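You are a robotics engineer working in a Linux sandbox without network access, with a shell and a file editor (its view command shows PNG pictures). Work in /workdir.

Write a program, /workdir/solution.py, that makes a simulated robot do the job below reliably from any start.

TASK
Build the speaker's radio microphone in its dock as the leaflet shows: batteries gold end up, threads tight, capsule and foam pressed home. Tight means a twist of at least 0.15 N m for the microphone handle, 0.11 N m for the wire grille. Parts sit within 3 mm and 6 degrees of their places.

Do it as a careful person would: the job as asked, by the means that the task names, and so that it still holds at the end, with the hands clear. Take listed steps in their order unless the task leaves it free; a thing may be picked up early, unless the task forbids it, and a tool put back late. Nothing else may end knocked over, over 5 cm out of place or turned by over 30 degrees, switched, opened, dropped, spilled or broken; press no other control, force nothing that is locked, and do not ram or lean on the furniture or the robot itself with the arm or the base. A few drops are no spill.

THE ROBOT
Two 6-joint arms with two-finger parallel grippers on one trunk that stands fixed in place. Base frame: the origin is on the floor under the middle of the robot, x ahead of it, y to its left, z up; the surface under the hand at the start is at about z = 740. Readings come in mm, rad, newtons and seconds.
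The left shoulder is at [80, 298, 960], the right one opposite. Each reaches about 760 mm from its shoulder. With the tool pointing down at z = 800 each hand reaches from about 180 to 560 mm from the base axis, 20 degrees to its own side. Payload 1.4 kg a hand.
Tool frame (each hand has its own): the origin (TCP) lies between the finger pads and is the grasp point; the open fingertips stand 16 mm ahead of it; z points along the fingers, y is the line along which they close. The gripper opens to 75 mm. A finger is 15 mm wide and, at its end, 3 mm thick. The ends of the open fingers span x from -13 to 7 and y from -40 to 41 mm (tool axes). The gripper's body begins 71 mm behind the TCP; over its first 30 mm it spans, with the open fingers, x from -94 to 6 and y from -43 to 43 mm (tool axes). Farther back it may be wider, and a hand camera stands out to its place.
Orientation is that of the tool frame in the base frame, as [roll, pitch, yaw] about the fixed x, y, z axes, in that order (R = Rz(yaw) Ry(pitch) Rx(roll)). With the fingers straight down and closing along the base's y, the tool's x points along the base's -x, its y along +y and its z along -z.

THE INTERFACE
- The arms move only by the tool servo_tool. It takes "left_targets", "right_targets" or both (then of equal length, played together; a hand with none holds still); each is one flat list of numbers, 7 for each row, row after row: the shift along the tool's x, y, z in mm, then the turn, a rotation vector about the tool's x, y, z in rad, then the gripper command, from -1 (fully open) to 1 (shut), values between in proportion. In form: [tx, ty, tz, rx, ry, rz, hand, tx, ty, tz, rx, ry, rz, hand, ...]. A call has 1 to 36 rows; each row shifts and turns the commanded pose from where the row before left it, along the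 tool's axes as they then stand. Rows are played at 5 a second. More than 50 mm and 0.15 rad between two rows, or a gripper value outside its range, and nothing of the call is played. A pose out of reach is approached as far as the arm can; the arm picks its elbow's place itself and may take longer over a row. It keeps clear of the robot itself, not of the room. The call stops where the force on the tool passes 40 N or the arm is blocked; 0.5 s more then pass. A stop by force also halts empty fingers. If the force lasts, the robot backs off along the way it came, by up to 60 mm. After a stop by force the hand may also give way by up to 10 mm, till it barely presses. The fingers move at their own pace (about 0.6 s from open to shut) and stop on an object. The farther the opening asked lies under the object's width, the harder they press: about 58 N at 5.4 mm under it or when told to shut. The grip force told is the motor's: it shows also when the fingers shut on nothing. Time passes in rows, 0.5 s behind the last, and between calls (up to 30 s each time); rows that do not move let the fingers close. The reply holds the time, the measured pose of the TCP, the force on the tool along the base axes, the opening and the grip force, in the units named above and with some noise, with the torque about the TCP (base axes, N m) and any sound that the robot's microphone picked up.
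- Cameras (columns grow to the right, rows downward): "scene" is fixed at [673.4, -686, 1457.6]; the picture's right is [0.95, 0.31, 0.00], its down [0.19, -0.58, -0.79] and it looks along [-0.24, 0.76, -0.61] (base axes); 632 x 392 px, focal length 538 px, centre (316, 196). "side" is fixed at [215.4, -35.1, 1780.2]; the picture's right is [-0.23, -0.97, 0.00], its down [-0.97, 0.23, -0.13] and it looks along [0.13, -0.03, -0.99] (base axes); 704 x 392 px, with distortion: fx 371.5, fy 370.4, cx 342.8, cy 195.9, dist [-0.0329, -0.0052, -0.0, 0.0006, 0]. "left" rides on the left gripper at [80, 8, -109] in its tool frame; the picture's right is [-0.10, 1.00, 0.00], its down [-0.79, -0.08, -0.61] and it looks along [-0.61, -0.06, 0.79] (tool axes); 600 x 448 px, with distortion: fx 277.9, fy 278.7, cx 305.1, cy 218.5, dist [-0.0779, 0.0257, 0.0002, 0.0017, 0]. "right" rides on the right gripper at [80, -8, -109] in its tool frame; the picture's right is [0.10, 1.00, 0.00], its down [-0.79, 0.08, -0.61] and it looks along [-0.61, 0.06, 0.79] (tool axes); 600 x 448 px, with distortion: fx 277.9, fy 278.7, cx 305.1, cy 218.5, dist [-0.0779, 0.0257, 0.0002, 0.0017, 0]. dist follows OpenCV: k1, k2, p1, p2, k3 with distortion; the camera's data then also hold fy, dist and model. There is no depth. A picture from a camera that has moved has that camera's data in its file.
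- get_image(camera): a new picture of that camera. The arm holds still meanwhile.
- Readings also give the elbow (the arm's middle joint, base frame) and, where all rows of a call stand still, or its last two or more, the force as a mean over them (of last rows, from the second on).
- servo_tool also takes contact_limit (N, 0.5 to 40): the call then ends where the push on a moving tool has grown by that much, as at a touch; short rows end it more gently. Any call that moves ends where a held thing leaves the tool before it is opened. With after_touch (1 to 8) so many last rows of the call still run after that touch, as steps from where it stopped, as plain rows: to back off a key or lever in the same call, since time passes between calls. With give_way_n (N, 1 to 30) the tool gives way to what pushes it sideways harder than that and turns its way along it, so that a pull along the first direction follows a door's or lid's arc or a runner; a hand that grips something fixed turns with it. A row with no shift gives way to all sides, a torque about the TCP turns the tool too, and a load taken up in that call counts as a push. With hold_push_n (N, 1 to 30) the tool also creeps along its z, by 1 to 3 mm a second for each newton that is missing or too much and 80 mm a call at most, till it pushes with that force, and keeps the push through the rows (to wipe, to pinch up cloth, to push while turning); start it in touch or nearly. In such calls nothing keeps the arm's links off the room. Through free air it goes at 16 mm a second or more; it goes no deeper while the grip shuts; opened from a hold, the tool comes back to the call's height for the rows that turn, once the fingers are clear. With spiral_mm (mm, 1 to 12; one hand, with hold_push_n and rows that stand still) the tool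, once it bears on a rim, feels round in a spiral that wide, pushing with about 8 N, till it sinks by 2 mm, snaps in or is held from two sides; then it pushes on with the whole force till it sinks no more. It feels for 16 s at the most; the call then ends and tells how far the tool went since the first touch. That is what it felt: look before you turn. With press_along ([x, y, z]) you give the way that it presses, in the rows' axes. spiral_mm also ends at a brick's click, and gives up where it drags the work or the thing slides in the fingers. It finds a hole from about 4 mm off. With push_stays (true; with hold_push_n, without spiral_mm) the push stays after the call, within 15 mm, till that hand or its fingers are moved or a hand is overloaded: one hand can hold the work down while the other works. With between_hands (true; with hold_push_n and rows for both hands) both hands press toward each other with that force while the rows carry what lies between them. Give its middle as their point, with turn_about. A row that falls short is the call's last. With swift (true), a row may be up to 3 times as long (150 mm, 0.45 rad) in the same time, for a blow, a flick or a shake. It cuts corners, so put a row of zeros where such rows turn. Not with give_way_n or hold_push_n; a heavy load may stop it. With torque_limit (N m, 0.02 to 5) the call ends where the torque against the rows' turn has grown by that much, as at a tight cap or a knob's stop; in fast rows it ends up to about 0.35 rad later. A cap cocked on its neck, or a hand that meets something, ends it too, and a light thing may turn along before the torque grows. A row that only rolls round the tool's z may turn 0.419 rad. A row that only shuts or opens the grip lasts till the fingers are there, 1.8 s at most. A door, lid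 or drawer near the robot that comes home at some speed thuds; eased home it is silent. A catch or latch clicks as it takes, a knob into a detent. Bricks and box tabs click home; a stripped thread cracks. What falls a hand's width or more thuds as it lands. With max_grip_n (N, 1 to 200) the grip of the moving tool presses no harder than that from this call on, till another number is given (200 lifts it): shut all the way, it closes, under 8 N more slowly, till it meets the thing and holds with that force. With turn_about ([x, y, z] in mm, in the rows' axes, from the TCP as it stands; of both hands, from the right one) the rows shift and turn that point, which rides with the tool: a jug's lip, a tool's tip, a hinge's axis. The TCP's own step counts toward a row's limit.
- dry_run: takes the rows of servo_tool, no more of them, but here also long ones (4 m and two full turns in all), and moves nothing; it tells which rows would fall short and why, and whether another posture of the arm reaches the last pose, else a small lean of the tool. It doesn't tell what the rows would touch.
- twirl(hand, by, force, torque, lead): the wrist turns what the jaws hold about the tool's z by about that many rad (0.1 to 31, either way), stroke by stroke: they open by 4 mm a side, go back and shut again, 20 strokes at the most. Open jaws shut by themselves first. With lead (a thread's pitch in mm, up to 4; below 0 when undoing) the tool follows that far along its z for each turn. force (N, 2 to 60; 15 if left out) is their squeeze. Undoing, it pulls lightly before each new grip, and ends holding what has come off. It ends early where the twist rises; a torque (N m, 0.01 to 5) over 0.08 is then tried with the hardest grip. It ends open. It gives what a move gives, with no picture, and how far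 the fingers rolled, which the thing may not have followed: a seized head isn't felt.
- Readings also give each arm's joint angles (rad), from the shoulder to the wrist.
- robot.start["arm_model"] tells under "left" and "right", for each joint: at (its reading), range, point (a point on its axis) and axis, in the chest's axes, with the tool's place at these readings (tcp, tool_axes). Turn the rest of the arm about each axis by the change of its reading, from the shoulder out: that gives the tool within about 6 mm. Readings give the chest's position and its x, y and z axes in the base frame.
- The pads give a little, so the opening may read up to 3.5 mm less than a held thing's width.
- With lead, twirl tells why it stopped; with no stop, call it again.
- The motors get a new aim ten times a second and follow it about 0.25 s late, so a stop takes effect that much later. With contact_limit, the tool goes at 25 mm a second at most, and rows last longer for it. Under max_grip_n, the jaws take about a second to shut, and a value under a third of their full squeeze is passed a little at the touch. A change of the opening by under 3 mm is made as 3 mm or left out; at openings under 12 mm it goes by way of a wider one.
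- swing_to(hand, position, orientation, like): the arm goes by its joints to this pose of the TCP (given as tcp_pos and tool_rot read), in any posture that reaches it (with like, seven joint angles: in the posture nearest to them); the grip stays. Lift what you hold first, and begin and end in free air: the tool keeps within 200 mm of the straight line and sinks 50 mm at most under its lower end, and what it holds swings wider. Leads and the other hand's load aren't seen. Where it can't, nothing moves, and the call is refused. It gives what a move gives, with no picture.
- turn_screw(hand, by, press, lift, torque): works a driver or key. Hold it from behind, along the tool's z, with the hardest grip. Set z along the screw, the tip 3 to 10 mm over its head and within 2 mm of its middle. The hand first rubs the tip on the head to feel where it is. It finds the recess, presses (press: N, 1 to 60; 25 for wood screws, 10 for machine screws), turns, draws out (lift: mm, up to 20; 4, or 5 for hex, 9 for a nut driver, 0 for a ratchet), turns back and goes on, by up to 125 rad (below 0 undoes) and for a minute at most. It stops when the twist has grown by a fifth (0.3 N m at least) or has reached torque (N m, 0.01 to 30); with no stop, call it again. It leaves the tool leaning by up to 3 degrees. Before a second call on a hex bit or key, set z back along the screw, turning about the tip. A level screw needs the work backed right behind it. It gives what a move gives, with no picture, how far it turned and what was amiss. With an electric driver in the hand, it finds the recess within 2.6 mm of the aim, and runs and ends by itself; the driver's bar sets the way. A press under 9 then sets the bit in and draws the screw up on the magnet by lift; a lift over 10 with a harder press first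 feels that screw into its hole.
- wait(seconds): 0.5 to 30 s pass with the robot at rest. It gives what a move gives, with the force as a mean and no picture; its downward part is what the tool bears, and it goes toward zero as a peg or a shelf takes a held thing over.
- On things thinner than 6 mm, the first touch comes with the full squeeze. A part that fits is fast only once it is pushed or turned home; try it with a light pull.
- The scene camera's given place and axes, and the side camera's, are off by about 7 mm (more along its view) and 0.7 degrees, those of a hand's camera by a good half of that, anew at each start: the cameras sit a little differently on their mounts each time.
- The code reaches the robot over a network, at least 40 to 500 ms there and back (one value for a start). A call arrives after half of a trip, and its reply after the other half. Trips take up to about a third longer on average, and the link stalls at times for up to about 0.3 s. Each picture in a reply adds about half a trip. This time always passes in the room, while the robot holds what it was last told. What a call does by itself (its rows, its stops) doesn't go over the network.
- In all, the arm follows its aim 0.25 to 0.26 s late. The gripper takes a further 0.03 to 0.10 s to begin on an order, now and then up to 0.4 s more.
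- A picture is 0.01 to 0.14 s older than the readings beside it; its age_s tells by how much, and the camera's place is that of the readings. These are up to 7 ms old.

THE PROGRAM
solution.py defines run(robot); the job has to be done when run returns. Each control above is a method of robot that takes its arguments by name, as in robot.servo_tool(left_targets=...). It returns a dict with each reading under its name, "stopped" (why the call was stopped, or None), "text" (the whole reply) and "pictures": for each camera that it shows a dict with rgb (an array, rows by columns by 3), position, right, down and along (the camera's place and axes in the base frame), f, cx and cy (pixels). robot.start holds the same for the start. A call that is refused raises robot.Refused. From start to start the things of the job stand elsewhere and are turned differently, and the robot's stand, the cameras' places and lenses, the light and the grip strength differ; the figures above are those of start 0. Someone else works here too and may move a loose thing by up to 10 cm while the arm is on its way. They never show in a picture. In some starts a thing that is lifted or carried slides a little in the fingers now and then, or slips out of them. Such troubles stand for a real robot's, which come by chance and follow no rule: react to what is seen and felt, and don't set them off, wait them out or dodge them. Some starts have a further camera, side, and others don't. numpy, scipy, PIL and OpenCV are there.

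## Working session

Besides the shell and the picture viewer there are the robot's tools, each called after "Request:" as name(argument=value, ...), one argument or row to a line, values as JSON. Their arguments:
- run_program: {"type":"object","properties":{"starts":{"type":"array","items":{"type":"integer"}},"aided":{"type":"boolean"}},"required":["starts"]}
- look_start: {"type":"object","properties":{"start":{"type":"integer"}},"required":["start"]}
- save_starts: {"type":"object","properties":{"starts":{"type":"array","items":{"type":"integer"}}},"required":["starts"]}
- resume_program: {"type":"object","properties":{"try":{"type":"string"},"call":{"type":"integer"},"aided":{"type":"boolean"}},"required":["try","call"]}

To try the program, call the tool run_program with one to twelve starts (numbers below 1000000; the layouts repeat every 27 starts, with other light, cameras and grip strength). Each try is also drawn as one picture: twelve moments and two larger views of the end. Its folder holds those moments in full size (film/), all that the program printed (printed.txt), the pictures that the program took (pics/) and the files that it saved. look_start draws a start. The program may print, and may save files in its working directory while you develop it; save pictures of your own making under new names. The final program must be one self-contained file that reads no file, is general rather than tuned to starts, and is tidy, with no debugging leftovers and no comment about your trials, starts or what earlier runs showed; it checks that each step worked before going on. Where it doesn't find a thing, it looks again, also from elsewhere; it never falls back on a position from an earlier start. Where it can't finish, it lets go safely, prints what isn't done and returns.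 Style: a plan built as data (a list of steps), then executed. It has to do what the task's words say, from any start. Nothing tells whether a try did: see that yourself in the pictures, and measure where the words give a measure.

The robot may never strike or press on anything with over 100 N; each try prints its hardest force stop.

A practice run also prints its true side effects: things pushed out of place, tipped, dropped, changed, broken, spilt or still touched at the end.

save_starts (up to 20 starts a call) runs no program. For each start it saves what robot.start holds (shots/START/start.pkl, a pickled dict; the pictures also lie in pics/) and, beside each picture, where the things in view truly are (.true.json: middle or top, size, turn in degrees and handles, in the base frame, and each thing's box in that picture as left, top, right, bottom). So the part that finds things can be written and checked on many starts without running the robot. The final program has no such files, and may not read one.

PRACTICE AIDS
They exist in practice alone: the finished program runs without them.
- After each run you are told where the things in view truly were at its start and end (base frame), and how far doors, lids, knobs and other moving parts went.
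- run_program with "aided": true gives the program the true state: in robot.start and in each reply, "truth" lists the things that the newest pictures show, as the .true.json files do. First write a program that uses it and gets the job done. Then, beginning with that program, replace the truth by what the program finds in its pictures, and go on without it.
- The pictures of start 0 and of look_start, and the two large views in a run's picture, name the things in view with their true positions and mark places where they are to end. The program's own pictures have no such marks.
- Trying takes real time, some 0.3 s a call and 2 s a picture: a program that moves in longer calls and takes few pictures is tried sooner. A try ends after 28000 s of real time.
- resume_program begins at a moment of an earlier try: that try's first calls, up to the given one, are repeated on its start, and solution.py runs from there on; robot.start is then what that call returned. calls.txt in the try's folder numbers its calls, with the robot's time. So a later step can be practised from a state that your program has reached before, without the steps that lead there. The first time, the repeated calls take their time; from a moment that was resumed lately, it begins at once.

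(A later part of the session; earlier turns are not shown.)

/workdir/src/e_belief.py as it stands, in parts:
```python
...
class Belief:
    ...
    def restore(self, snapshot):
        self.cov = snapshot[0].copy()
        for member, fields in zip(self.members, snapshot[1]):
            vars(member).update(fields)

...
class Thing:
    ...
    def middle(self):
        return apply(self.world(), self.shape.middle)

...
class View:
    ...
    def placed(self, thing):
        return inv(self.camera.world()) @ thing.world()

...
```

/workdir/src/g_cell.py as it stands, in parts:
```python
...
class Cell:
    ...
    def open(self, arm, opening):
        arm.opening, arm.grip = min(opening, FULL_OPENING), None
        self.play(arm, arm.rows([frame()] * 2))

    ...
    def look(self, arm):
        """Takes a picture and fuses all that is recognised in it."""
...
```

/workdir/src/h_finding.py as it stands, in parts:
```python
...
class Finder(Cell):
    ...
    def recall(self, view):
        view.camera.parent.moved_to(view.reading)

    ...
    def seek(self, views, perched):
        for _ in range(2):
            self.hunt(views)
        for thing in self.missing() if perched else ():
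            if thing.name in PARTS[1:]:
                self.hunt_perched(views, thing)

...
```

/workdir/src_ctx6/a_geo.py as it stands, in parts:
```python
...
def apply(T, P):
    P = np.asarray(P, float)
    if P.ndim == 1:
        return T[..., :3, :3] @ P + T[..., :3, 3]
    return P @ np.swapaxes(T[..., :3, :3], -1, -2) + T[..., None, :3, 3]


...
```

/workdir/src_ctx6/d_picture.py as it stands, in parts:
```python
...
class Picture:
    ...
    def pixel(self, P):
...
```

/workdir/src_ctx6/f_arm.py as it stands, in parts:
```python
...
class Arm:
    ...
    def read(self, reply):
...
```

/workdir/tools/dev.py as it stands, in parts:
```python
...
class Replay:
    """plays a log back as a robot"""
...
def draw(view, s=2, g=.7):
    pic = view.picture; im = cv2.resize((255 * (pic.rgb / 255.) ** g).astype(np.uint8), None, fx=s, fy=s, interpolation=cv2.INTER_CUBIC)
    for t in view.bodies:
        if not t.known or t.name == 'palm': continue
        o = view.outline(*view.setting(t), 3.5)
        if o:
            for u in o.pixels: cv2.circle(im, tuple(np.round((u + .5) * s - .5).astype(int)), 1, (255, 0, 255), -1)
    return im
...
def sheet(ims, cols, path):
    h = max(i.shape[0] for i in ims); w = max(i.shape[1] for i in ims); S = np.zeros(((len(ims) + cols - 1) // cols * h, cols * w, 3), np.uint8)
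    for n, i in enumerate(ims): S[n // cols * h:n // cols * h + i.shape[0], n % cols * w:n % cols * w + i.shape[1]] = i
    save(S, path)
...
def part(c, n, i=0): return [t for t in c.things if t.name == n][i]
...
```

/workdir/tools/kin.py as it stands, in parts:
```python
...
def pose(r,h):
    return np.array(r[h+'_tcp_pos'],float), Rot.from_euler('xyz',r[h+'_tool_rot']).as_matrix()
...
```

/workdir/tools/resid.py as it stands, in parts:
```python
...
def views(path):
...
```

```bash
cd /workdir && rm -f view/a.png && cat > tools/reseek.py <<'E'
# seeks a thing anew in logged pictures: reseek.py RUN,checkpoint,first,last,name ...
exec(open('/workdir/tools/drops.py').read())
def reseek(run,cp,a,b,name):
    R=Replay(f'/workdir/runs/{run}/log.pkl'); R.start={}; c=restore(f'/workdir/runs/{run}/cp_{cp}.pkl',R); t=part(c,name); t.pose=t.parent=None; views=[]; truth=None
    for i in range(a-1,b+1):
        n,k,r=R.log[i]
        if n=='get_image':
            R.i=i-1; arm=c.arms[k['camera']=='right']; arm.has_crept=lambda d:False; views.append(Job.look(c,arm))
            truth=next((x for x in r['truth'] if LONG.get(x['name'])==name),truth)
        else:
            c.reply=r
            for arm in c.arms: arm.read(r)
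    t0=time.time(); c.seek(views,True); ims=[]
    print(run,cp,len(views),'%.0fs'%(time.time()-t0),truth['centre'],truth['tilt'],t.known and (t.middle(),'tilt %.0f'%np.degrees(np.arccos(t.pose[2,2]))),end=' ')
    for v in views if t.known else ():
        c.recall(v); f=v.fit(t); print('%.2f'%f.score if f else None,end=' '); Q=apply(v.placed(t),t.shape.middle); u=v.picture.pixel(Q)*2; h=int(t.shape.size*556/Q[2])+20
        ims.append(cv2.resize(cv2.getRectSubPix(draw(v),(2*h,2*h),tuple(map(float,u))),(250,250)))
    print(); return ims
if __name__=='__main__':
    ims=[]
    for a in sys.argv[1:]:
        run,cp,i,j,name=a.split(','); ims+=reseek(run,int(cp),int(i),int(j),name)
    sheet(ims,6,'/workdir/view/a.png')
E
ls runs/036_start8 | grep cp_5 | tr '\n' ' '; ls runs/036_start9 | grep "cp_[12]" | tr '\n' ' '; python3 tools/reseek.py 036_start8,497,492,497,grille 036_start8,553,519,524,grille 036_start9,190,185,190,grille 036_start9,208,203,208,grille
```

```text
cp_553.pkl cp_560.pkl cp_595.pkl cp_116.pkl cp_136.pkl cp_153.pkl cp_172.pkl cp_190.pkl cp_206.pkl cp_236.pkl cp_243.pkl cp_257.pkl cp_264.pkl cp_271.pkl cp_278.pkl cp_28.pkl cp_285.pkl 036_start8 497 3 2s [328.0, -12.0, 765.0] 119 (array([325.4,  -3.7, 764.1]), 'tilt 101') 0.53 0.62 0.39 
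036_start8 553 2 3s [424.0, -154.0, 766.0] 159 (array([ 418.6, -145.3,  765.8]), 'tilt 158') 0.66 0.51 
036_start9 190 3 2s [383.0, -276.0, 766.0] 140 (array([ 389.3, -274.9,  763.4]), 'tilt 81') 0.54 0.48 0.36 Traceback (most recent call last):
  File "/workdir/tools/reseek.py", line 22, in <module>
    run,cp,i,j,name=a.split(','); ims+=reseek(run,int(cp),int(i),int(j),name)
                                       ~~~~~~^^^^^^^^^^^^^^^^^^^^^^^^^^^^^^^^
  File "/workdir/tools/reseek.py", line 4, in reseek
    R=Replay(f'/workdir/runs/{run}/log.pkl'); R.start={}; c=restore(f'/workdir/runs/{run}/cp_{cp}.pkl',R); t=part(c,name); t.pose=t.parent=None; views=[]; truth=None
                                                            ~~~~~~~^^^^^^^^^^^^^^^^^^^^^^^^^^^^^^^^^^^^^^
  File "<string>", line 77, in restore
FileNotFoundError: [Errno 2] No such file or directory: '/workdir/runs/036_start9/cp_208.pkl'
```

```bash
cd /workdir && wc -l src/*.py tools/*.py && ls runs | tail -20
```

```text
    73 src/a_geo.py
    77 src/b_chain.py
   164 src/c_shapes.py
    98 src/d_picture.py
   277 src/e_belief.py
   169 src/f_arm.py
   185 src/g_cell.py
   255 src/h_finding.py
   252 src/i_planning.py
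   164 src/j_handling.py
   219 src/k_mating.py
    82 src/l_job.py
    48 tools/aided.py
    65 tools/ba0.py
    63 tools/bafing.py
    26 tools/cal1.py
    31 tools/cal2.py
    14 tools/cal3.py
    35 tools/cal4.py
    21 tools/collect.py
    31 tools/colours.py
    18 tools/colplot.py
    20 tools/common.py
    22 tools/crops.py
    31 tools/det.py
    93 tools/dev.py
    73 tools/dims.py
    49 tools/drops.py
     5 tools/ed.py
    42 tools/exp.py
    20 tools/exparm.py
    81 tools/fit0.py
    24 tools/fric.py
   181 tools/geo.py
    13 tools/heldz.py
    43 tools/ideal.py
    43 tools/kin.py
    16 tools/mounts.py
    32 tools/peck.py
    19 tools/peek.py
    27 tools/reach.py
    60 tools/rerun.py
    23 tools/reseek.py
    30 tools/resid.py
    15 tools/summ.py
    17 tools/trace.py
  3346 total
025_start4
026_start0
027_start1
027_start3
028_start1
029_start1
030_start1
031_start1
032_start1
033_start1
033_start2
033_start3
033_start6
034_start3
035_start1
035_start2
035_start3
035_start7
036_start8
036_start9
```

```bash
cd /workdir && cat src/a_geo.py src/b_chain.py src/c_shapes.py
```

```text
from collections import namedtuple

import cv2
import numpy as np
from scipy.spatial.transform import Rotation

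TABLE = 740.0
X, Y, Z = np.eye(3)


# ---------------------------------------------------------------- frames

def rot(v):
    return Rotation.from_rotvec(v).as_matrix()


def rotvec(R):
    return Rotation.from_matrix(R).as_rotvec()


def frame(p=(0, 0, 0), R=np.eye(3)):
    p, R = np.asarray(p, float), np.asarray(R, float)
    T = np.zeros(np.broadcast_shapes(p.shape[:-1], R.shape[:-2]) + (4, 4))
    T[..., :3, :3], T[..., :3, 3], T[..., 3, 3] = R, p, 1
    return T


def turn(axis, angle, about=np.zeros(3)):
    R = rot(np.asarray(angle, float)[..., None] * axis)
    return frame(about - R @ about, R)


def inv(T):
    R = np.swapaxes(T[..., :3, :3], -1, -2)
    return frame(-(R @ T[..., :3, 3:])[..., 0], R)


def apply(T, P):
    P = np.asarray(P, float)
    if P.ndim == 1:
        return T[..., :3, :3] @ P + T[..., :3, 3]
    return P @ np.swapaxes(T[..., :3, :3], -1, -2) + T[..., None, :3, 3]


def norm(v):
    return np.linalg.norm(v, axis=-1)


def unit(v):
    return v / (norm(v)[..., None] + 1e-12)


def step(d):
    """The frame that a shift and a rotation vector make."""
    return frame(d[:3], rot(d[3:]))


def unstep(T):
    return np.r_[T[:3, 3], rotvec(T[:3, :3])]


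def adjoint(T):
    """Carries a small step from the axes of T into the axes that T is given in."""
    R = T[:3, :3]
    return np.block([[R, np.cross(T[:3, 3], R.T).T], [np.zeros((3, 3)), R]])


def raised(T, by):
    return frame(np.asarray(by, float)[..., None] * Z) @ T


DOWN = turn(Y, np.pi)
SPINS = turn(Z, np.arange(24) * np.pi / 12)
# ---------------------------------------------------------------- arm kinematics

JOINTS = [0, 1, 3, 4, 5, 6]
STRAIGHT, LEAST_BEND = .24, .52


class Chain:
    """One arm: a swivel, three parallel hinges and a two-axis wrist."""

    def __init__(self, model, chest):
        self.at = np.array(model['at'])[JOINTS]
        self.axes = unit(np.array(model['axis'])[JOINTS])
        self.points = np.array(model['point'])[JOINTS] + chest
        self.low, self.high = np.array(model['range'])[JOINTS].T
        self.low[2] = LEAST_BEND
        self.tool = frame(np.add(model['tcp'], chest), rot(rotvec(np.transpose(model['tool_axes']))))
        self.foot = self.points[0]
        self.wrist = self.points[4] + self.axes[4] * (self.axes[4] @ (self.points[5] - self.points[4]))
        self.plane = frame(self.foot, np.c_[np.cross(self.axes[1], Z), self.axes[1], Z])

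    def links(self, q):
        T, out = np.eye(4), []
        for i in range(6):
            T = T @ turn(self.axes[i], q[..., i] - self.at[i], self.points[i])
            out.append(T)
        return out

    def fk(self, q):
        return self.links(q)[-1] @ self.tool

    def twists(self, q):
        """Each joint's motion as a small step in base axes, one column a joint."""
        L = self.links(q)
        return np.array([adjoint(L[i]) @ np.r_[np.cross(self.points[i], self.axes[i]), self.axes[i]]
                         for i in range(6)]).T

    def weight(self, q):
        """A rough gravity torque on each joint, N m."""
        L, P = self.links(q), self.points
        masses = [(1, (P[1] + P[2]) / 2, 1.5), (2, (P[2] + P[3]) / 2, 1.), (3, P[4], .45), (4, P[5], .4),
                  (5, apply(self.tool, [-35, 0, -90]), .7)]
        tw = self.twists(q)
        torque = np.zeros(6)
        for link, centre, kg in masses:
            rise = (tw[:3] + np.cross(tw[3:].T, apply(L[link], centre)).T)[2]
            torque[:link + 1] -= kg * 9.81e-3 * rise[:link + 1]
        return torque

    def ik(self, T):
        """Joint angles for tool poses, elbow up; not a number where the wrist is out of reach."""
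        to_plane = inv(self.plane)
        W = apply(to_plane @ T, apply(inv(self.tool), self.wrist))
        swivel = np.arctan2(W[..., 1], W[..., 0])
        a = self.axes @ self.plane[:3, :3]
        rest = np.c_[a[4], np.cross(a[5], a[4]), a[5]]
        R = (turn(Z, -swivel) @ to_plane @ T @ inv(self.tool) @ self.plane)[..., :3, :3]
        lean = np.arcsin(np.clip(a[5, 1], -1, 1))
        z = R @ a[5]
        side = np.arcsin(np.clip(z[..., 1], -1, 1))
        pitch = (np.arctan2(z[..., 0], z[..., 2]) - np.arctan2(a[5, 0], a[5, 2]) + np.pi) % (2 * np.pi) - np.pi
        yaw = (side - lean) * np.sign(np.cross(a[4], a[5])[1])
        spin = rest.T @ (turn(a[4], -yaw) @ turn(Y, -pitch))[..., :3, :3] @ R @ rest
        roll = np.arctan2(spin[..., 1, 0], spin[..., 0, 0])
        shoulder, elbow, hinge, wrist = (complex(p[2], p[0]) for p in apply(to_plane, [*self.points[1:4], self.wrist]))
        goal = W[..., 2] + 1j * np.hypot(W[..., 0], W[..., 1]) - (wrist - hinge) * np.exp(1j * pitch) - shoulder
        upper, fore = elbow - shoulder, hinge - elbow
        with np.errstate(invalid='ignore'):
            bend = np.arccos((abs(goal) ** 2 - abs(upper) ** 2 - abs(fore) ** 2) / (2 * abs(upper) * abs(fore)))
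        bend = bend - np.angle(fore / upper)
        lift = np.angle(goal * np.conj(upper + fore * np.exp(1j * bend)))
        q = self.at + np.stack([swivel * a[0, 2], lift, bend, pitch - lift - bend, yaw, roll], -1)
        middle = (self.low + self.high) / 2
        return (q - middle + np.pi) % (2 * np.pi) - np.pi + middle

    def room(self, q):
        """How far the joints are from their nearest stop, rad."""
        return np.nan_to_num(np.minimum(q - self.low, self.high - q).min(-1), nan=-1.)
# ---------------------------------------------------------------- shapes

OTHER, WOOD, GREY, YELLOW, GREEN, BROWN, BLACK = range(7)


class Convex:
    """A convex solid spanned by a stack of polygons. Each edge keeps the normals of its two faces."""

    def __init__(self, rings, hollow=False):
        V = np.array(rings, float)
        W = np.roll(V, -1, 1)
        n = V.shape[1]
        side = unit(np.cross(W[1:] - V[:-1], V[1:] - W[:-1]))
        self.normals = np.vstack([side.reshape(-1, 3), -Z, Z])
        self.offsets = (self.normals * np.vstack([V[:-1].reshape(-1, 3), V[0, 0], V[-1, 0]])).sum(1)
        self.points = V.reshape(-1, 3)
        wall = -side if hollow else side
        faces = np.concatenate([np.tile(-Z, (1, n, 1)), wall, np.tile(Z, (1, n, 1))])
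        groups = [(V, W, faces[:-1], faces[1:]), (V[:-1], V[1:], wall, np.roll(wall, 1, 1))]
        self.edges = np.concatenate([np.stack(g, 2).reshape(-1, 4, 3) for g in groups])
        low, high = self.points.min(0), self.points.max(0)
        self.middle, self.half, self.round = (low + high) / 2, (high - low) / 2, n > 4

    def span(self, eye, rays, margin):
        """The stretch of each ray that lies inside."""
        a, b = self.offsets + margin - self.normals @ eye, rays @ self.normals.T
        t = a / np.where(np.abs(b) < 1e-9, 1e-9, b)
        return np.maximum(np.where(b < 0, t, 0).max(1), 0), np.minimum(np.where(b >= 0, t, 1).min(1), 1)

    def gap(self, P):
        """Distance to the enclosing cylinder or box."""
        d = np.abs(P - self.middle)
        if self.round:
            out = np.hypot(d[..., 0], d[..., 1]) - self.half[0]
        else:
            out = np.maximum(d[..., 0] - self.half[0], d[..., 1] - self.half[1])
        up = d[..., 2] - self.half[2]
        return np.hypot(np.maximum(out, 0), np.maximum(up, 0)) + np.minimum(np.maximum(out, up), 0)


def lathe(profile, n=40, x=0., hollow=False):
    a = (np.arange(n) + .5) * 2 * np.pi / n
    grow = 1 + (np.pi / n) ** 2 / 3 * (n > 6)
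    return Convex([np.c_[x + grow * r * np.cos(a), grow * r * np.sin(a), np.full(n, z)] for r, z in profile], hollow)


def tube(r, z0, z1):
    return lathe([(r, z0), (r, z1)])


def bore(r, z0, z1, x=0.):
    return lathe([(r, z0), (r, z1)], 32, x, True)


def loft(levels, hollow=False):
    return Convex([[(x0, y0, z), (x1, y0, z), (x1, y1, z), (x0, y1, z)] for x0, x1, y0, y1, z in levels], hollow)


def block(w, d, z0, z1, x=0., hollow=False):
    return loft([(x - w / 2, x + w / 2, -d / 2, d / 2, z) for z in (z0, z1)], hollow)


def dome(r, z0, height):
    return [(max(r * np.cos(a), .3), z0 + height * np.sin(a)) for a in np.linspace(0, np.pi / 2, 9)]


def stripe(r, z):
    """A change of colour round a wall."""
    edges = tube(r, z, z + 1).edges[:40].copy()
    edges[:, 2] = edges[:, 3]
    edges[:, 3] *= .5
    return edges


def sole(r):
    """A circle on the foot, which shows from below only."""
    edges = tube(r, 0, 1).edges[:40].copy()
    edges[:, 3] = .5 * edges[:, 2]
    return edges


class Shape:
    """Solids less holes, upright on the origin. It looks the same `folds` times in a turn; 0 is round.

    `unseen` solids show no dependable edges, and `vague` is the share by which its size may mislead.
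    `paint` lists its colours from the foot up, each with the height at which it begins. A `ball` does not show its tilt.
    """

    def __init__(self, solids, holes=(), lines=(), folds=0, unseen=(), vague=.006, paint=((0, GREY),), ball=False):
        self.edges = np.concatenate([c.edges for c in (*solids, *holes)] + list(lines))
        solids = [*solids, *unseen]
        self.solids, self.holes, self.folds, self.vague, self.ball = solids, holes, folds, vague, ball
        self.levels, self.colours = (np.array(column) for column in zip(*paint))
        self.sharp = (self.edges[:, 2] * self.edges[:, 3]).sum(1) < .8
        self.points = np.vstack([c.points for c in solids])
        self.middle = (self.points.min(0) + self.points.max(0)) / 2
        self.size = norm(self.points - self.middle).max()
        self.height, self.radius = self.points[:, 2].max(), norm(self.points[:, :2]).max()
        ring = turn(Z, np.arange(12) * np.pi / 6)[:, :3, 0]
        self.skin = np.vstack([c.middle + ring * c.half + t * c.half[2] * Z for c in solids
                               for t in np.linspace(-1, 1, int(c.half[2] / 12) + 2)])

    def gap(self, P):
        return np.min([c.gap(P) for c in self.solids], 0)

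    def hides(self, eye, P, margin=-.05):
        rays, depth = P - eye, np.zeros(len(P))
        gaps = [h.span(eye, rays, -margin) for h in self.holes]
        for solid in self.solids:
            a, b = solid.span(eye, rays, margin)
            depth += np.maximum(b - a, 0)
            for c, d in gaps:
                depth -= np.maximum(np.minimum(b, d) - np.maximum(a, c), 0)
        return depth * norm(rays) > .3

    def colour(self, eye, P):
        """The colour that the eye meets on its way to each point."""
        spans = [solid.span(eye, P - eye, 0) for solid in self.solids]
        t = np.min([np.where(a < b, a, 1) for a, b in spans], 0)
        return self.colours[np.searchsorted(self.levels[1:], eye[2] + t * (P - eye)[:, 2])]

    def outline(self, eye, spacing):
        """Points on the edges that the eye sees, the edges' directions, and which of them are contours."""
        A, B, n1, n2 = self.edges.transpose(1, 0, 2)
        f1, f2 = ((eye - A) * n1).sum(1) > 0, ((eye - A) * n2).sum(1) > 0
        shown = (f1 != f2) | (self.sharp & f1)
        A, D, contour = A[shown], (B - A)[shown], (f1 != f2)[shown]
        run = np.r_[0, np.cumsum(norm(np.cross(D, unit(A - eye))))]
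        s = np.arange(spacing / 2, run[-1], spacing)
        k = np.searchsorted(run, s) - 1
        P = A[k] + D[k] * ((s - run[k]) / (run[k + 1] - run[k]))[:, None]
        keep = ~self.hides(eye, P)
        return P[keep], unit(D[k[keep]]), contour[k[keep]]


def finger(side):
    levels = [(-94, 7, 3.6, 30, -71), (-64.96, 6.95, 3.64, 23.32, -50),
              (-28.37, 6.58, .69, 7.53, -11.31), (-5.74, 6.6, -.04, 2.76, 15.2)]
    levels = [(x0, x1, *sorted((side * y0, side * y1)), z) for x0, x1, y0, y1, z in levels]
    return Shape([loft(levels[i:i + 2]) for i in range(3)], folds=1)


SHAPES = {
    'dock': Shape([lathe([(55.9, 0), (55.9, 11.1), (55.4, 13.2), (34, 17.7)], 56), lathe([(34, 17.7), (29.8, 29.7)])],
                  [block(24.3, 16.4, 8, 29.7, hollow=True)], folds=2),
    'barrel': Shape([block(23.2, 15.3, 0, 21.6), tube(18, 21.6, 66.6), tube(16.63, 66.6, 76.8)],
                    [bore(7.04, 40, 76.8, x) for x in (-7.98, 7.98)], folds=2),
    'battery': Shape([tube(6.71, 0, 48.6), tube(2.6, 48.6, 50)], lines=[stripe(6.71, 34.6)], vague=.02,
                     paint=[(0, OTHER), (.1, GREEN), (34.6, YELLOW), (48.4, OTHER)]),
    'handle': Shape([lathe([(18.45, 0), (19.05, 78.1)]), tube(15.05, 78.1, 104.6)],
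                    [bore(5.9, 95, 104.6), bore(17.2, 0, 40)], vague=.01),
    'six-sided ring': Shape([lathe([(25.43, 0), (25.43, 8.1)], 6)], [bore(15.87, 0, 8.1)], folds=6, vague=.03),
    'channel ring': Shape([tube(19.87, 0, 7.7)], [bore(16.02, 0, 7.7)], vague=.01, paint=[(0, GREEN)]),
    'capsule': Shape([tube(5.83, 0, 8.2), lathe([(11.24, 8.2), (11.24, 28.6), (10.1, 30.5)])], vague=.02,
                     paint=[(0, YELLOW), (29, OTHER), (30.45, BLACK)]),
    'grille': Shape([lathe(dome(23.7, 28.6, 23.3), 32)], lines=[stripe(23.4, 24.6), sole(18.8), sole(15.6)], vague=.04,
                    unseen=[tube(18.8, 0, 12.6), lathe([(18, 12.6), (21.7, 18.7), (23.2, 24.6), (23.6, 28.6)], 32)],
                    paint=[(0, OTHER), (33, GREY)], ball=True),
    'foam': Shape([lathe([(29, 0), *dome(29.47, 22.9, 25)], 32)], vague=.03, paint=[(0, YELLOW)], ball=True),
    'cell holder': Shape([block(150, 59.9, 0, 25.4)], folds=2, paint=[(0, BROWN)]),
    'capsule holder': Shape([block(43.7, 43.7, 0, 15.5)], [bore(6.6, 5, 15.5)], folds=4, paint=[(0, BROWN)]),
}
FINGERS = {side: finger(side) for side in (-1, 1)}
PALM = Shape([block(100, 86, -101, -71, -44), lathe([(30, -200), (30, -101)], 12, -44)], folds=1)
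```

```bash
cd /workdir && cat src/d_picture.py src/e_belief.py
```

```text
# ---------------------------------------------------------------- pictures

OPPONENT = np.array([[.4, .4, .4], [.85, -.85, 0], [.5, .5, -1]], np.float32)
WOOD_HUE = np.array([.22, .46])
LIKENESS = np.eye(7)
LIKENESS[[GREEN, GREY, YELLOW, YELLOW, BROWN], [OTHER, OTHER, OTHER, WOOD, WOOD]] = .8, .5, .5, .45, .3
LIKENESS[BLACK, [OTHER, GREY, WOOD, BROWN]] = 1, 1, .6, .6


def classify(rgb, woods):
    """Each pixel's colour class, judged by log(red / green) and log(green / blue) against those of the table.

    `woods` collects the table's hue in this camera's pictures, and stands in where a picture does not show the table.
    """
    light = np.log(cv2.GaussianBlur(rgb.astype(np.float32), (0, 0), .8) + 8)
    hue, wood = light[..., :2] - light[..., 1:], WOOD_HUE
    for radius in (.25, .15, .1):
        near = hue[norm((hue - wood) * [1.5, 1]) < radius]
        wood = np.median(near, 0) if len(near) > 12000 else wood
    woods.append(wood)
    if len(woods) > 4 and norm(wood - np.median(woods, 0)) > .1:
        wood = np.median(woods, 0)
    a, b = np.moveaxis(hue - wood, -1, 0)
    return np.select([(a < -.42) & (b > -.1), (b > .3) & (a > -.3), (b < -.27) & (b > -.8) & (np.abs(a + .2) < .17),
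                      (a - .3 * b > .11) & (b > -.35), (a - .3 * b > -.1) & (b > -.22)],
                     [GREEN, YELLOW, GREY, BROWN, WOOD], OTHER).astype(np.uint8)


class Picture:
    def __init__(self, data, woods):
        self.rgb = data['rgb']
        self.focal = np.array([data['f'], data.get('fy', data['f'])])
        self.centre = np.array([data['cx'], data['cy']]) - .5
        self.lens = np.array(data.get('dist', np.zeros(5)), float)
        self.size = np.array(self.rgb.shape[1::-1])
        self.tones = cv2.GaussianBlur(self.rgb.astype(np.float32) @ OPPONENT.T, (0, 0), .7)
        self.classes, self.slants = classify(self.rgb, woods), None

    def pixel(self, P):
        depth = np.maximum(P[..., 2], 1.)
        x, y = P[..., 0] / depth, P[..., 1] / depth
        k1, k2, p1, p2, k3 = self.lens
        r = np.minimum(x * x + y * y, 3.)
        d = 1 + r * (k1 + r * (k2 + r * k3))
        return self.centre + self.focal * np.stack([x * d + 2 * p1 * x * y + p2 * (r + 2 * x * x),
                                                    y * d + 2 * p2 * x * y + p1 * (r + 2 * y * y)], -1)

    def ray(self, uv):
        P = np.concatenate([(uv - self.centre) / self.focal, np.ones_like(uv[..., :1])], -1)
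        for _ in range(6):
            P[..., :2] += (uv - self.pixel(P)) / self.focal
        return P

    def inside(self, uv, rim=3):
        return ((uv > rim) & (uv < self.size - 1 - rim)).all(-1)

    def flow(self, M, P):
        """How the pixels of a thing's points move with a small step of that thing: points by 2 by 6."""
        Q = apply(M, P)
        G = (self.pixel(Q[:, None] + .05 * M[:3, :3].T) - self.pixel(Q)[:, None]).transpose(0, 2, 1) / .05
        return np.concatenate([G, np.cross(P[:, None], G)], 2)

    @staticmethod
    def sample(image, uv):
        uv = uv.astype(np.float32)
        return cv2.remap(image, uv[..., 0], uv[..., 1], cv2.INTER_LINEAR, borderMode=cv2.BORDER_REPLICATE)

    def class_at(self, uv):
        u, v = np.moveaxis(np.clip(np.round(uv), 0, self.size - 1).astype(int), -1, 0)
        return self.classes[v, u]

    def find_edges(self, uv, normals, reach):
        """Along each normal, the offset of the most telling colour step, and its strength."""
        s = np.arange(-reach - 1.5, reach + 1.51, .5)
        line = uv[:, None] + s[:, None] * normals[:, None]
        along = (normals[:, ::-1] * [1, -1])[:, None]
        profile = sum(self.sample(self.tones, line + k * along) for k in (-1, 0, 1)) / 3
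        g = norm(profile[:, 2:] - profile[:, :-2])
        peak = (g[:, 1:-1] >= g[:, :-2]) & (g[:, 1:-1] > g[:, 2:])
        merit = np.sqrt(g[:, 1:-1]) * peak * np.exp(-.5 * (s[2:-2] / (.6 * reach)) ** 2)
        i, k = np.arange(len(uv)), merit.argmax(1) + 1
        a, b, c = g[i, k - 1], g[i, k], g[i, k + 1]
        return s[k + 1] + .25 * np.clip((a - c) / np.minimum(a - 2 * b + c, -1e-6), -1, 1), b * (merit.max(1) > 0)

    def match(self, uv, normals, reach):
        """How well an outline fits the picture's edges at each shift of up to `reach` pixels."""
        if self.slants is None:
            gx, gy = (cv2.Sobel(self.tones, -1, *order, scale=.125) for order in ((1, 0), (0, 1)))
            xx, xy, yy = (gx * gx).sum(2), (gx * gy).sum(2), (gy * gy).sum(2)
            total = xx + yy + 1e-6
            shares = [(np.cos(a) ** 2 * xx + np.sin(2 * a) * xy + np.sin(a) ** 2 * yy) / total
                      for a in np.arange(12) * np.pi / 12]
            self.slants = np.array([cv2.GaussianBlur((share ** 4 * np.sqrt(total / (total + 36))).astype(np.float32),
                                                     (0, 0), .8) for share in shares])
        slant = np.round(np.arctan2(normals[:, 1], normals[:, 0]) * 12 / np.pi).astype(int) % 12
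        s = np.arange(-reach, reach + 1)
        u, v = (np.clip(np.round(uv[:, [i]]).astype(int) + s, 0, self.size[i] - 1) for i in (0, 1))
        return self.slants[slant[:, None, None], v[:, :, None], u[:, None, :]].mean(0)
# ---------------------------------------------------------------- what is where

class Belief:
    """One Kalman filter over the arms' reading errors, the cameras' mounts and the poses of all things."""

    def __init__(self):
        self.cov, self.members = np.zeros((0, 0)), []

    def enrol(self, member, count):
        self.cov = np.pad(self.cov, (0, count))
        self.members.append(member)
        return slice(len(self.cov) - count, len(self.cov))

    def snapshot(self):
        return self.cov.copy(), [dict(vars(member)) for member in self.members]

    def restore(self, snapshot):
        self.cov = snapshot[0].copy()
        for member, fields in zip(self.members, snapshot[1]):
            vars(member).update(fields)

    def relation(self, thing, other):
        """How a change of the state steps the thing, in its own axes, against the other."""
        J = thing.jacobian() - (other.jacobian() if other else 0)
        return adjoint(inv(thing.world())) @ J

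    def doubt(self, thing, other):
        H = self.relation(thing, other)
        return H @ self.cov @ H.T

    def fuse(self, H, information, pull):
        PH = self.cov @ H.T
        gain = PH @ np.linalg.inv(np.eye(len(H)) + information @ H @ PH)
        self.cov = self.cov - gain @ information @ PH.T
        self.cov = (self.cov + self.cov.T) / 2
        for member in self.members:
            member.correct(gain @ pull)


class Thing:
    """A rigid thing with a pose on its parent: a hand, another thing, or None for the room."""

    def __init__(self, belief, name, shape=None, pose=None, parent=None):
        self.belief, self.name, self.shape, self.pose, self.parent = belief, name, shape, pose, parent
        self.slot = belief.enrol(self, 6)
        self.seat, self.turned, self.snapped, self.done, self.sighted = None, 0., False, False, False
        self.stops = []

    @property
    def stacked(self):
        return isinstance(self.parent, Thing)

    @property
    def held(self):
        return self.parent is not None and not self.stacked

    @property
    def known(self):
        return self.pose is not None and (not self.stacked or self.parent.known)

    def world(self):
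        return self.parent.world() @ self.pose if self.parent else self.pose

    def middle(self):
        return apply(self.world(), self.shape.middle)

    def jacobian(self):
        J = self.parent.jacobian() if self.parent else np.zeros((6, len(self.belief.cov)))
        J[:, self.slot] += adjoint(self.world())
        return J

    def correct(self, change):
        if self.pose is not None:
            self.pose = self.pose @ step(change[self.slot])

    def put(self, parent, pose, sigma, axes=None):
        self.parent, self.pose, self.sighted = parent, pose, False
        self.belief.cov[self.slot] = self.belief.cov[:, self.slot] = 0
        self.loosen(self.spread(sigma, axes))

    def spread(self, sigma, axes=None):
        """The covariance of shifts and turns about `axes`, a frame on the parent; by default the thing's own."""
        A = np.eye(6) if axes is None else adjoint(inv(self.pose) @ axes)
        return A * np.square(sigma) @ A.T

    def loosen(self, spread):
        self.belief.cov[self.slot, self.slot] += spread

    def play(self):
        """How the thing may have shifted unnoticed: pushed over the table, or slid in the fingers."""
        if self.parent is None:
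            return self.spread([3, 3, 0, 0, 0, .06], frame(self.middle()))
        if self.stacked:
            return self.spread([.3, .3, .5, .005, .005, .1])
        up = self.parent.world()[2]
        return (self.spread(np.r_[1.5, 0, 1.5, np.multiply([.01, .08, .02], not self.shape.ball)], frame())
                + self.spread([0, 0, 2.5, 0, 0, 0], turn(Y, np.arctan2(up[0], up[2]))))

    def lay(self, pose, spread, twist):
        """Takes the thing to rest on the table near that pose."""
        lean = .003 + .2 * abs(pose[2, 2]) * norm(pose[:2, 2])
        self.put(None, pose, [spread, spread, .2, lean, lean, twist], frame(apply(pose, self.shape.middle)))
        self.loosen(self.spread([0, 0, 0, 0, 0, .3 * (abs(pose[2, 2]) < .5)]))


Outline = namedtuple('Outline', 'points pixels normals flow contour share')
Fit = namedtuple('Fit', 'step information pull score share count')


class View:
    """A picture from a hand's camera, laid over the belief."""

    def __init__(self, picture, camera, bodies):
        self.picture, self.camera, self.bodies, self.belief = picture, camera, bodies, camera.belief
        self.reading, self.seen = camera.parent.reading, {}

    def placed(self, thing):
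        return inv(self.camera.world()) @ thing.world()

    def blockers(self, shape, M, own=None):
        """The other bodies that may stand in the line of sight to a shape."""
        to_camera, middle, found = inv(self.camera.world()), apply(M, shape.middle), []
        for body in self.bodies:
            if body is not own and body.known:
                B = to_camera @ body.world()
                c = apply(B, body.shape.middle)
                t = np.clip(c @ middle / (middle @ middle), 0, 1)
                if norm(c - t * middle) < body.shape.size + t * shape.size + 10:
                    found.append((body.shape, inv(B)))
        return found

    def setting(self, thing):
        M = self.placed(thing)
        return thing.shape, M, self.blockers(thing.shape, M, thing)

    def hidden(self, P, blockers):
        out = np.zeros(len(P), bool)
        for shape, M in blockers:
            out |= shape.hides(M[:3, 3], apply(M, P), 1.)
        return out

    def outline(self, shape, M, blockers, spacing=2.5):
        pic, middle = self.picture, apply(M, shape.middle)
        if middle[2] < 50 or not pic.inside(pic.pixel(middle), -shape.size * pic.focal[0] / middle[2]):
            return None
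        P, D, contour = shape.outline(inv(M)[:3, 3], spacing * middle[2] / pic.focal[0])
        if shape in FINGERS.values():
            keep = contour & (P[:, 2] > -38) & ((np.abs(D[:, 2]) > .1) | (P[:, 2] > 0))
            P, D, contour = P[keep], D[keep], contour[keep]
        uv = pic.pixel(apply(M, P))
        keep = pic.inside(uv) & ~self.hidden(apply(M, P), blockers)
        if keep.sum() < 8:
            return None
        P, D, uv = P[keep], D[keep], uv[keep]
        normals = unit(pic.pixel(apply(M, P + .1 * D)) - uv)[:, ::-1] * [-1, 1]
        flow = (pic.flow(M, P) * normals[:, :, None]).sum(1)
        flow[:, 5] *= shape.folds > 0
        return Outline(P, uv, normals, flow, contour[keep], keep.mean())

    def search(self, pixels, normals, doubt):
        """The likeliest shift of an outline whose place in the picture has that covariance."""
        reach = int(min(3.5 * np.sqrt(np.linalg.eigvalsh(doubt)[1]) + 2, 60))
        shifts = np.stack(np.meshgrid(*[np.arange(-reach, reach + 1)] * 2), -1)
        distance = (shifts @ np.linalg.inv(doubt + np.eye(2)) * shifts).sum(-1)
        score = self.picture.match(pixels, normals, reach) * (1 - np.minimum(distance, 100) / 100)
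        return shifts.reshape(-1, 2)[score.argmax()].astype(float), score.max()

    def align(self, things):
        """Turns a camera that is still poorly known till all outlines fit at once."""
        things = [t for t in things if t.known and self.outline(*self.setting(t), 8)]
        if len(things) < 2:
            return
        anchor = min(things, key=lambda t: np.trace(self.belief.doubt(t, self.camera)[3:5, 3:5]))
        M = self.placed(anchor)
        G = self.picture.flow(M, anchor.shape.middle[None])[0]
        doubt = G @ self.belief.doubt(anchor, self.camera) @ G.T
        if np.trace(doubt) < 2 * 4 ** 2:
            return
        best, best_score, settings = None, 0, [self.setting(t) for t in things]
        for roll in np.radians(np.arange(-8, 8.1, 2)):
            C = turn(Z, roll)
            for wide in (doubt, 9 * np.eye(2)):
                lines = [o for o in (self.outline(shape, C @ M, blockers, 7) for shape, M, blockers in settings) if o]
                if not lines:
                    break
                pixels = np.vstack([o.pixels for o in lines])
                shift, score = self.search(pixels, np.vstack([o.normals for o in lines]), wide)
                a, b = unit(self.picture.ray(pixels.mean(0) + np.array([0 * shift, shift])))
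                C = frame(R=rot(np.cross(a, b))) @ C
            if lines and score > best_score:
                best, best_score = C, score
        if best_score > .2:
            goals = [self.picture.pixel(apply(best @ self.placed(t), t.shape.middle)) for t in things]
            for thing, goal in zip(things, goals):
                self.pin(thing, goal, 6)

    def pin(self, thing, pixel, sigma):
        """Fuses where in the picture the middle of a thing is."""
        M, middle = self.placed(thing), thing.shape.middle
        H = self.picture.flow(M, middle[None])[0] @ self.belief.relation(thing, self.camera)
        self.belief.fuse(H, np.eye(2) / sigma ** 2, (pixel - self.picture.pixel(apply(M, middle))) / sigma ** 2)

    def colouring(self, shape, M, blockers, pixels):
        """The share of a shape's picture, within those outline pixels, that has the right colour."""
        uv = np.stack(np.meshgrid(*np.linspace(pixels.min(0), pixels.max(0), 18).T), -1).reshape(-1, 2)
        rays, depth, eye = self.picture.ray(uv), apply(M, shape.middle)[2], inv(M)[:3, 3]
        P = apply(inv(M), rays * (depth + 3 * shape.size))
        wanted = shape.colour(eye, P)
        shown = shape.hides(eye, P, -.8) & ~self.hidden(rays * (depth - shape.size / 2), blockers) & (wanted != OTHER)
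        return (LIKENESS[wanted, self.picture.class_at(uv)][shown].sum() + 2) / (shown.sum() + 3)

    def fit(self, thing, play=0.):
        """Fits the thing's edges to the picture, from where the belief has it."""
        doubt = self.belief.doubt(thing, self.camera) + play
        return self.fit_shape(*self.setting(thing), doubt, by_colour=not thing.held)

    def fit_shape(self, shape, M, blockers, S, by_colour=True):
        """Fits a shape that stands at M before the camera, give or take the covariance S."""
        line = self.outline(shape, M, blockers)
        if line is None:
            return None
        G = self.picture.flow(M, line.points.mean(0)[None])[0]
        doubt, d = G @ S @ G.T, np.zeros(6)
        if np.trace(doubt) > 2:
            d = S @ G.T @ np.linalg.solve(doubt + .1 * np.eye(2), self.search(line.pixels, line.normals, doubt)[0])
        unsure = np.sqrt((line.flow @ S * line.flow).sum(1).max())
        for reach in (5, 4, 3, 3, 2, 2)[0 if unsure > 2 else 3:]:
            line = self.outline(shape, M @ step(d), blockers)
            if line is None:
                return None
            offset, strength = self.picture.find_edges(line.pixels, line.normals, reach)
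            goal = offset + line.flow @ d
            for _ in range(3):
                miss = goal - line.flow @ d
                weight = 4 * strength ** 2 / (strength ** 2 + 25) / (1 + (miss / (.2 * reach)) ** 2)
                information, pull = line.flow.T * weight @ line.flow, line.flow.T @ (weight * goal)
                d = S @ np.linalg.solve(np.eye(6) + information @ S, pull)
        hits = (np.abs(goal - line.flow @ d) < .8) * strength ** 2 / (strength ** 2 + 16)
        fallen = shape.ball and (self.camera.world() @ M)[2, 2] < .7
        colour = self.colouring(shape, M @ step(d), blockers, line.pixels) if by_colour else 1
        colour = max(colour, .6 * (fallen and OTHER in shape.colours))
        score = np.average(hits, weights=1. + 2 * line.contour) * min(colour / .65, 1)
        return Fit(d, information, pull, score, line.share, len(hits))

    def adopt(self, thing, fit):
        """Fuses a fit, allowing for the errors that all edges of a thing share."""
        M = self.placed(thing)
        middle = apply(M, thing.shape.middle)
        mm = .12 * norm(middle) / self.picture.focal[0]
        angle = mm / min(thing.shape.size, 1.5 * thing.shape.radius)
        sight = M[:3, :3].T @ unit(middle)
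        shared = np.diag([mm] * 3 + [angle] * 3) ** 2
        shared[:3, :3] += np.outer(sight, sight) * ((1.5 * angle + thing.shape.vague) * norm(middle)) ** 2
        A = adjoint(frame(thing.shape.middle))
        soften = np.linalg.inv(np.eye(6) + fit.information @ A @ shared @ A.T)
        self.belief.fuse(self.belief.relation(thing, self.camera), soften @ fit.information, soften @ fit.pull)

    def track(self, thing):
        """Fuses the thing's place in this picture if it is recognised, even if it has shifted a little.

        A load looks the same in every picture, so it is news only the first time and when it has slid.
        """
        fit, news = self.fit(thing), not (thing.held and thing.sighted)
        if fit and fit.score < .75:
            shifted = self.fit(thing, thing.play())
            if shifted and shifted.score > max(fit.score + .12, .5):
                thing.loosen(thing.play())
                fit, news = shifted, True
        if news and fit and fit.score > .45 and fit.count > 20:
            self.adopt(thing, fit)
            thing.sighted = True
        self.seen[thing] = fit

    def shows(self, thing, share=.5):
        """Tells whether enough of the thing lay in sight to judge it by."""
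        fit = self.seen.get(thing)
        return bool(fit) and fit.count > 20 and fit.share > share
```

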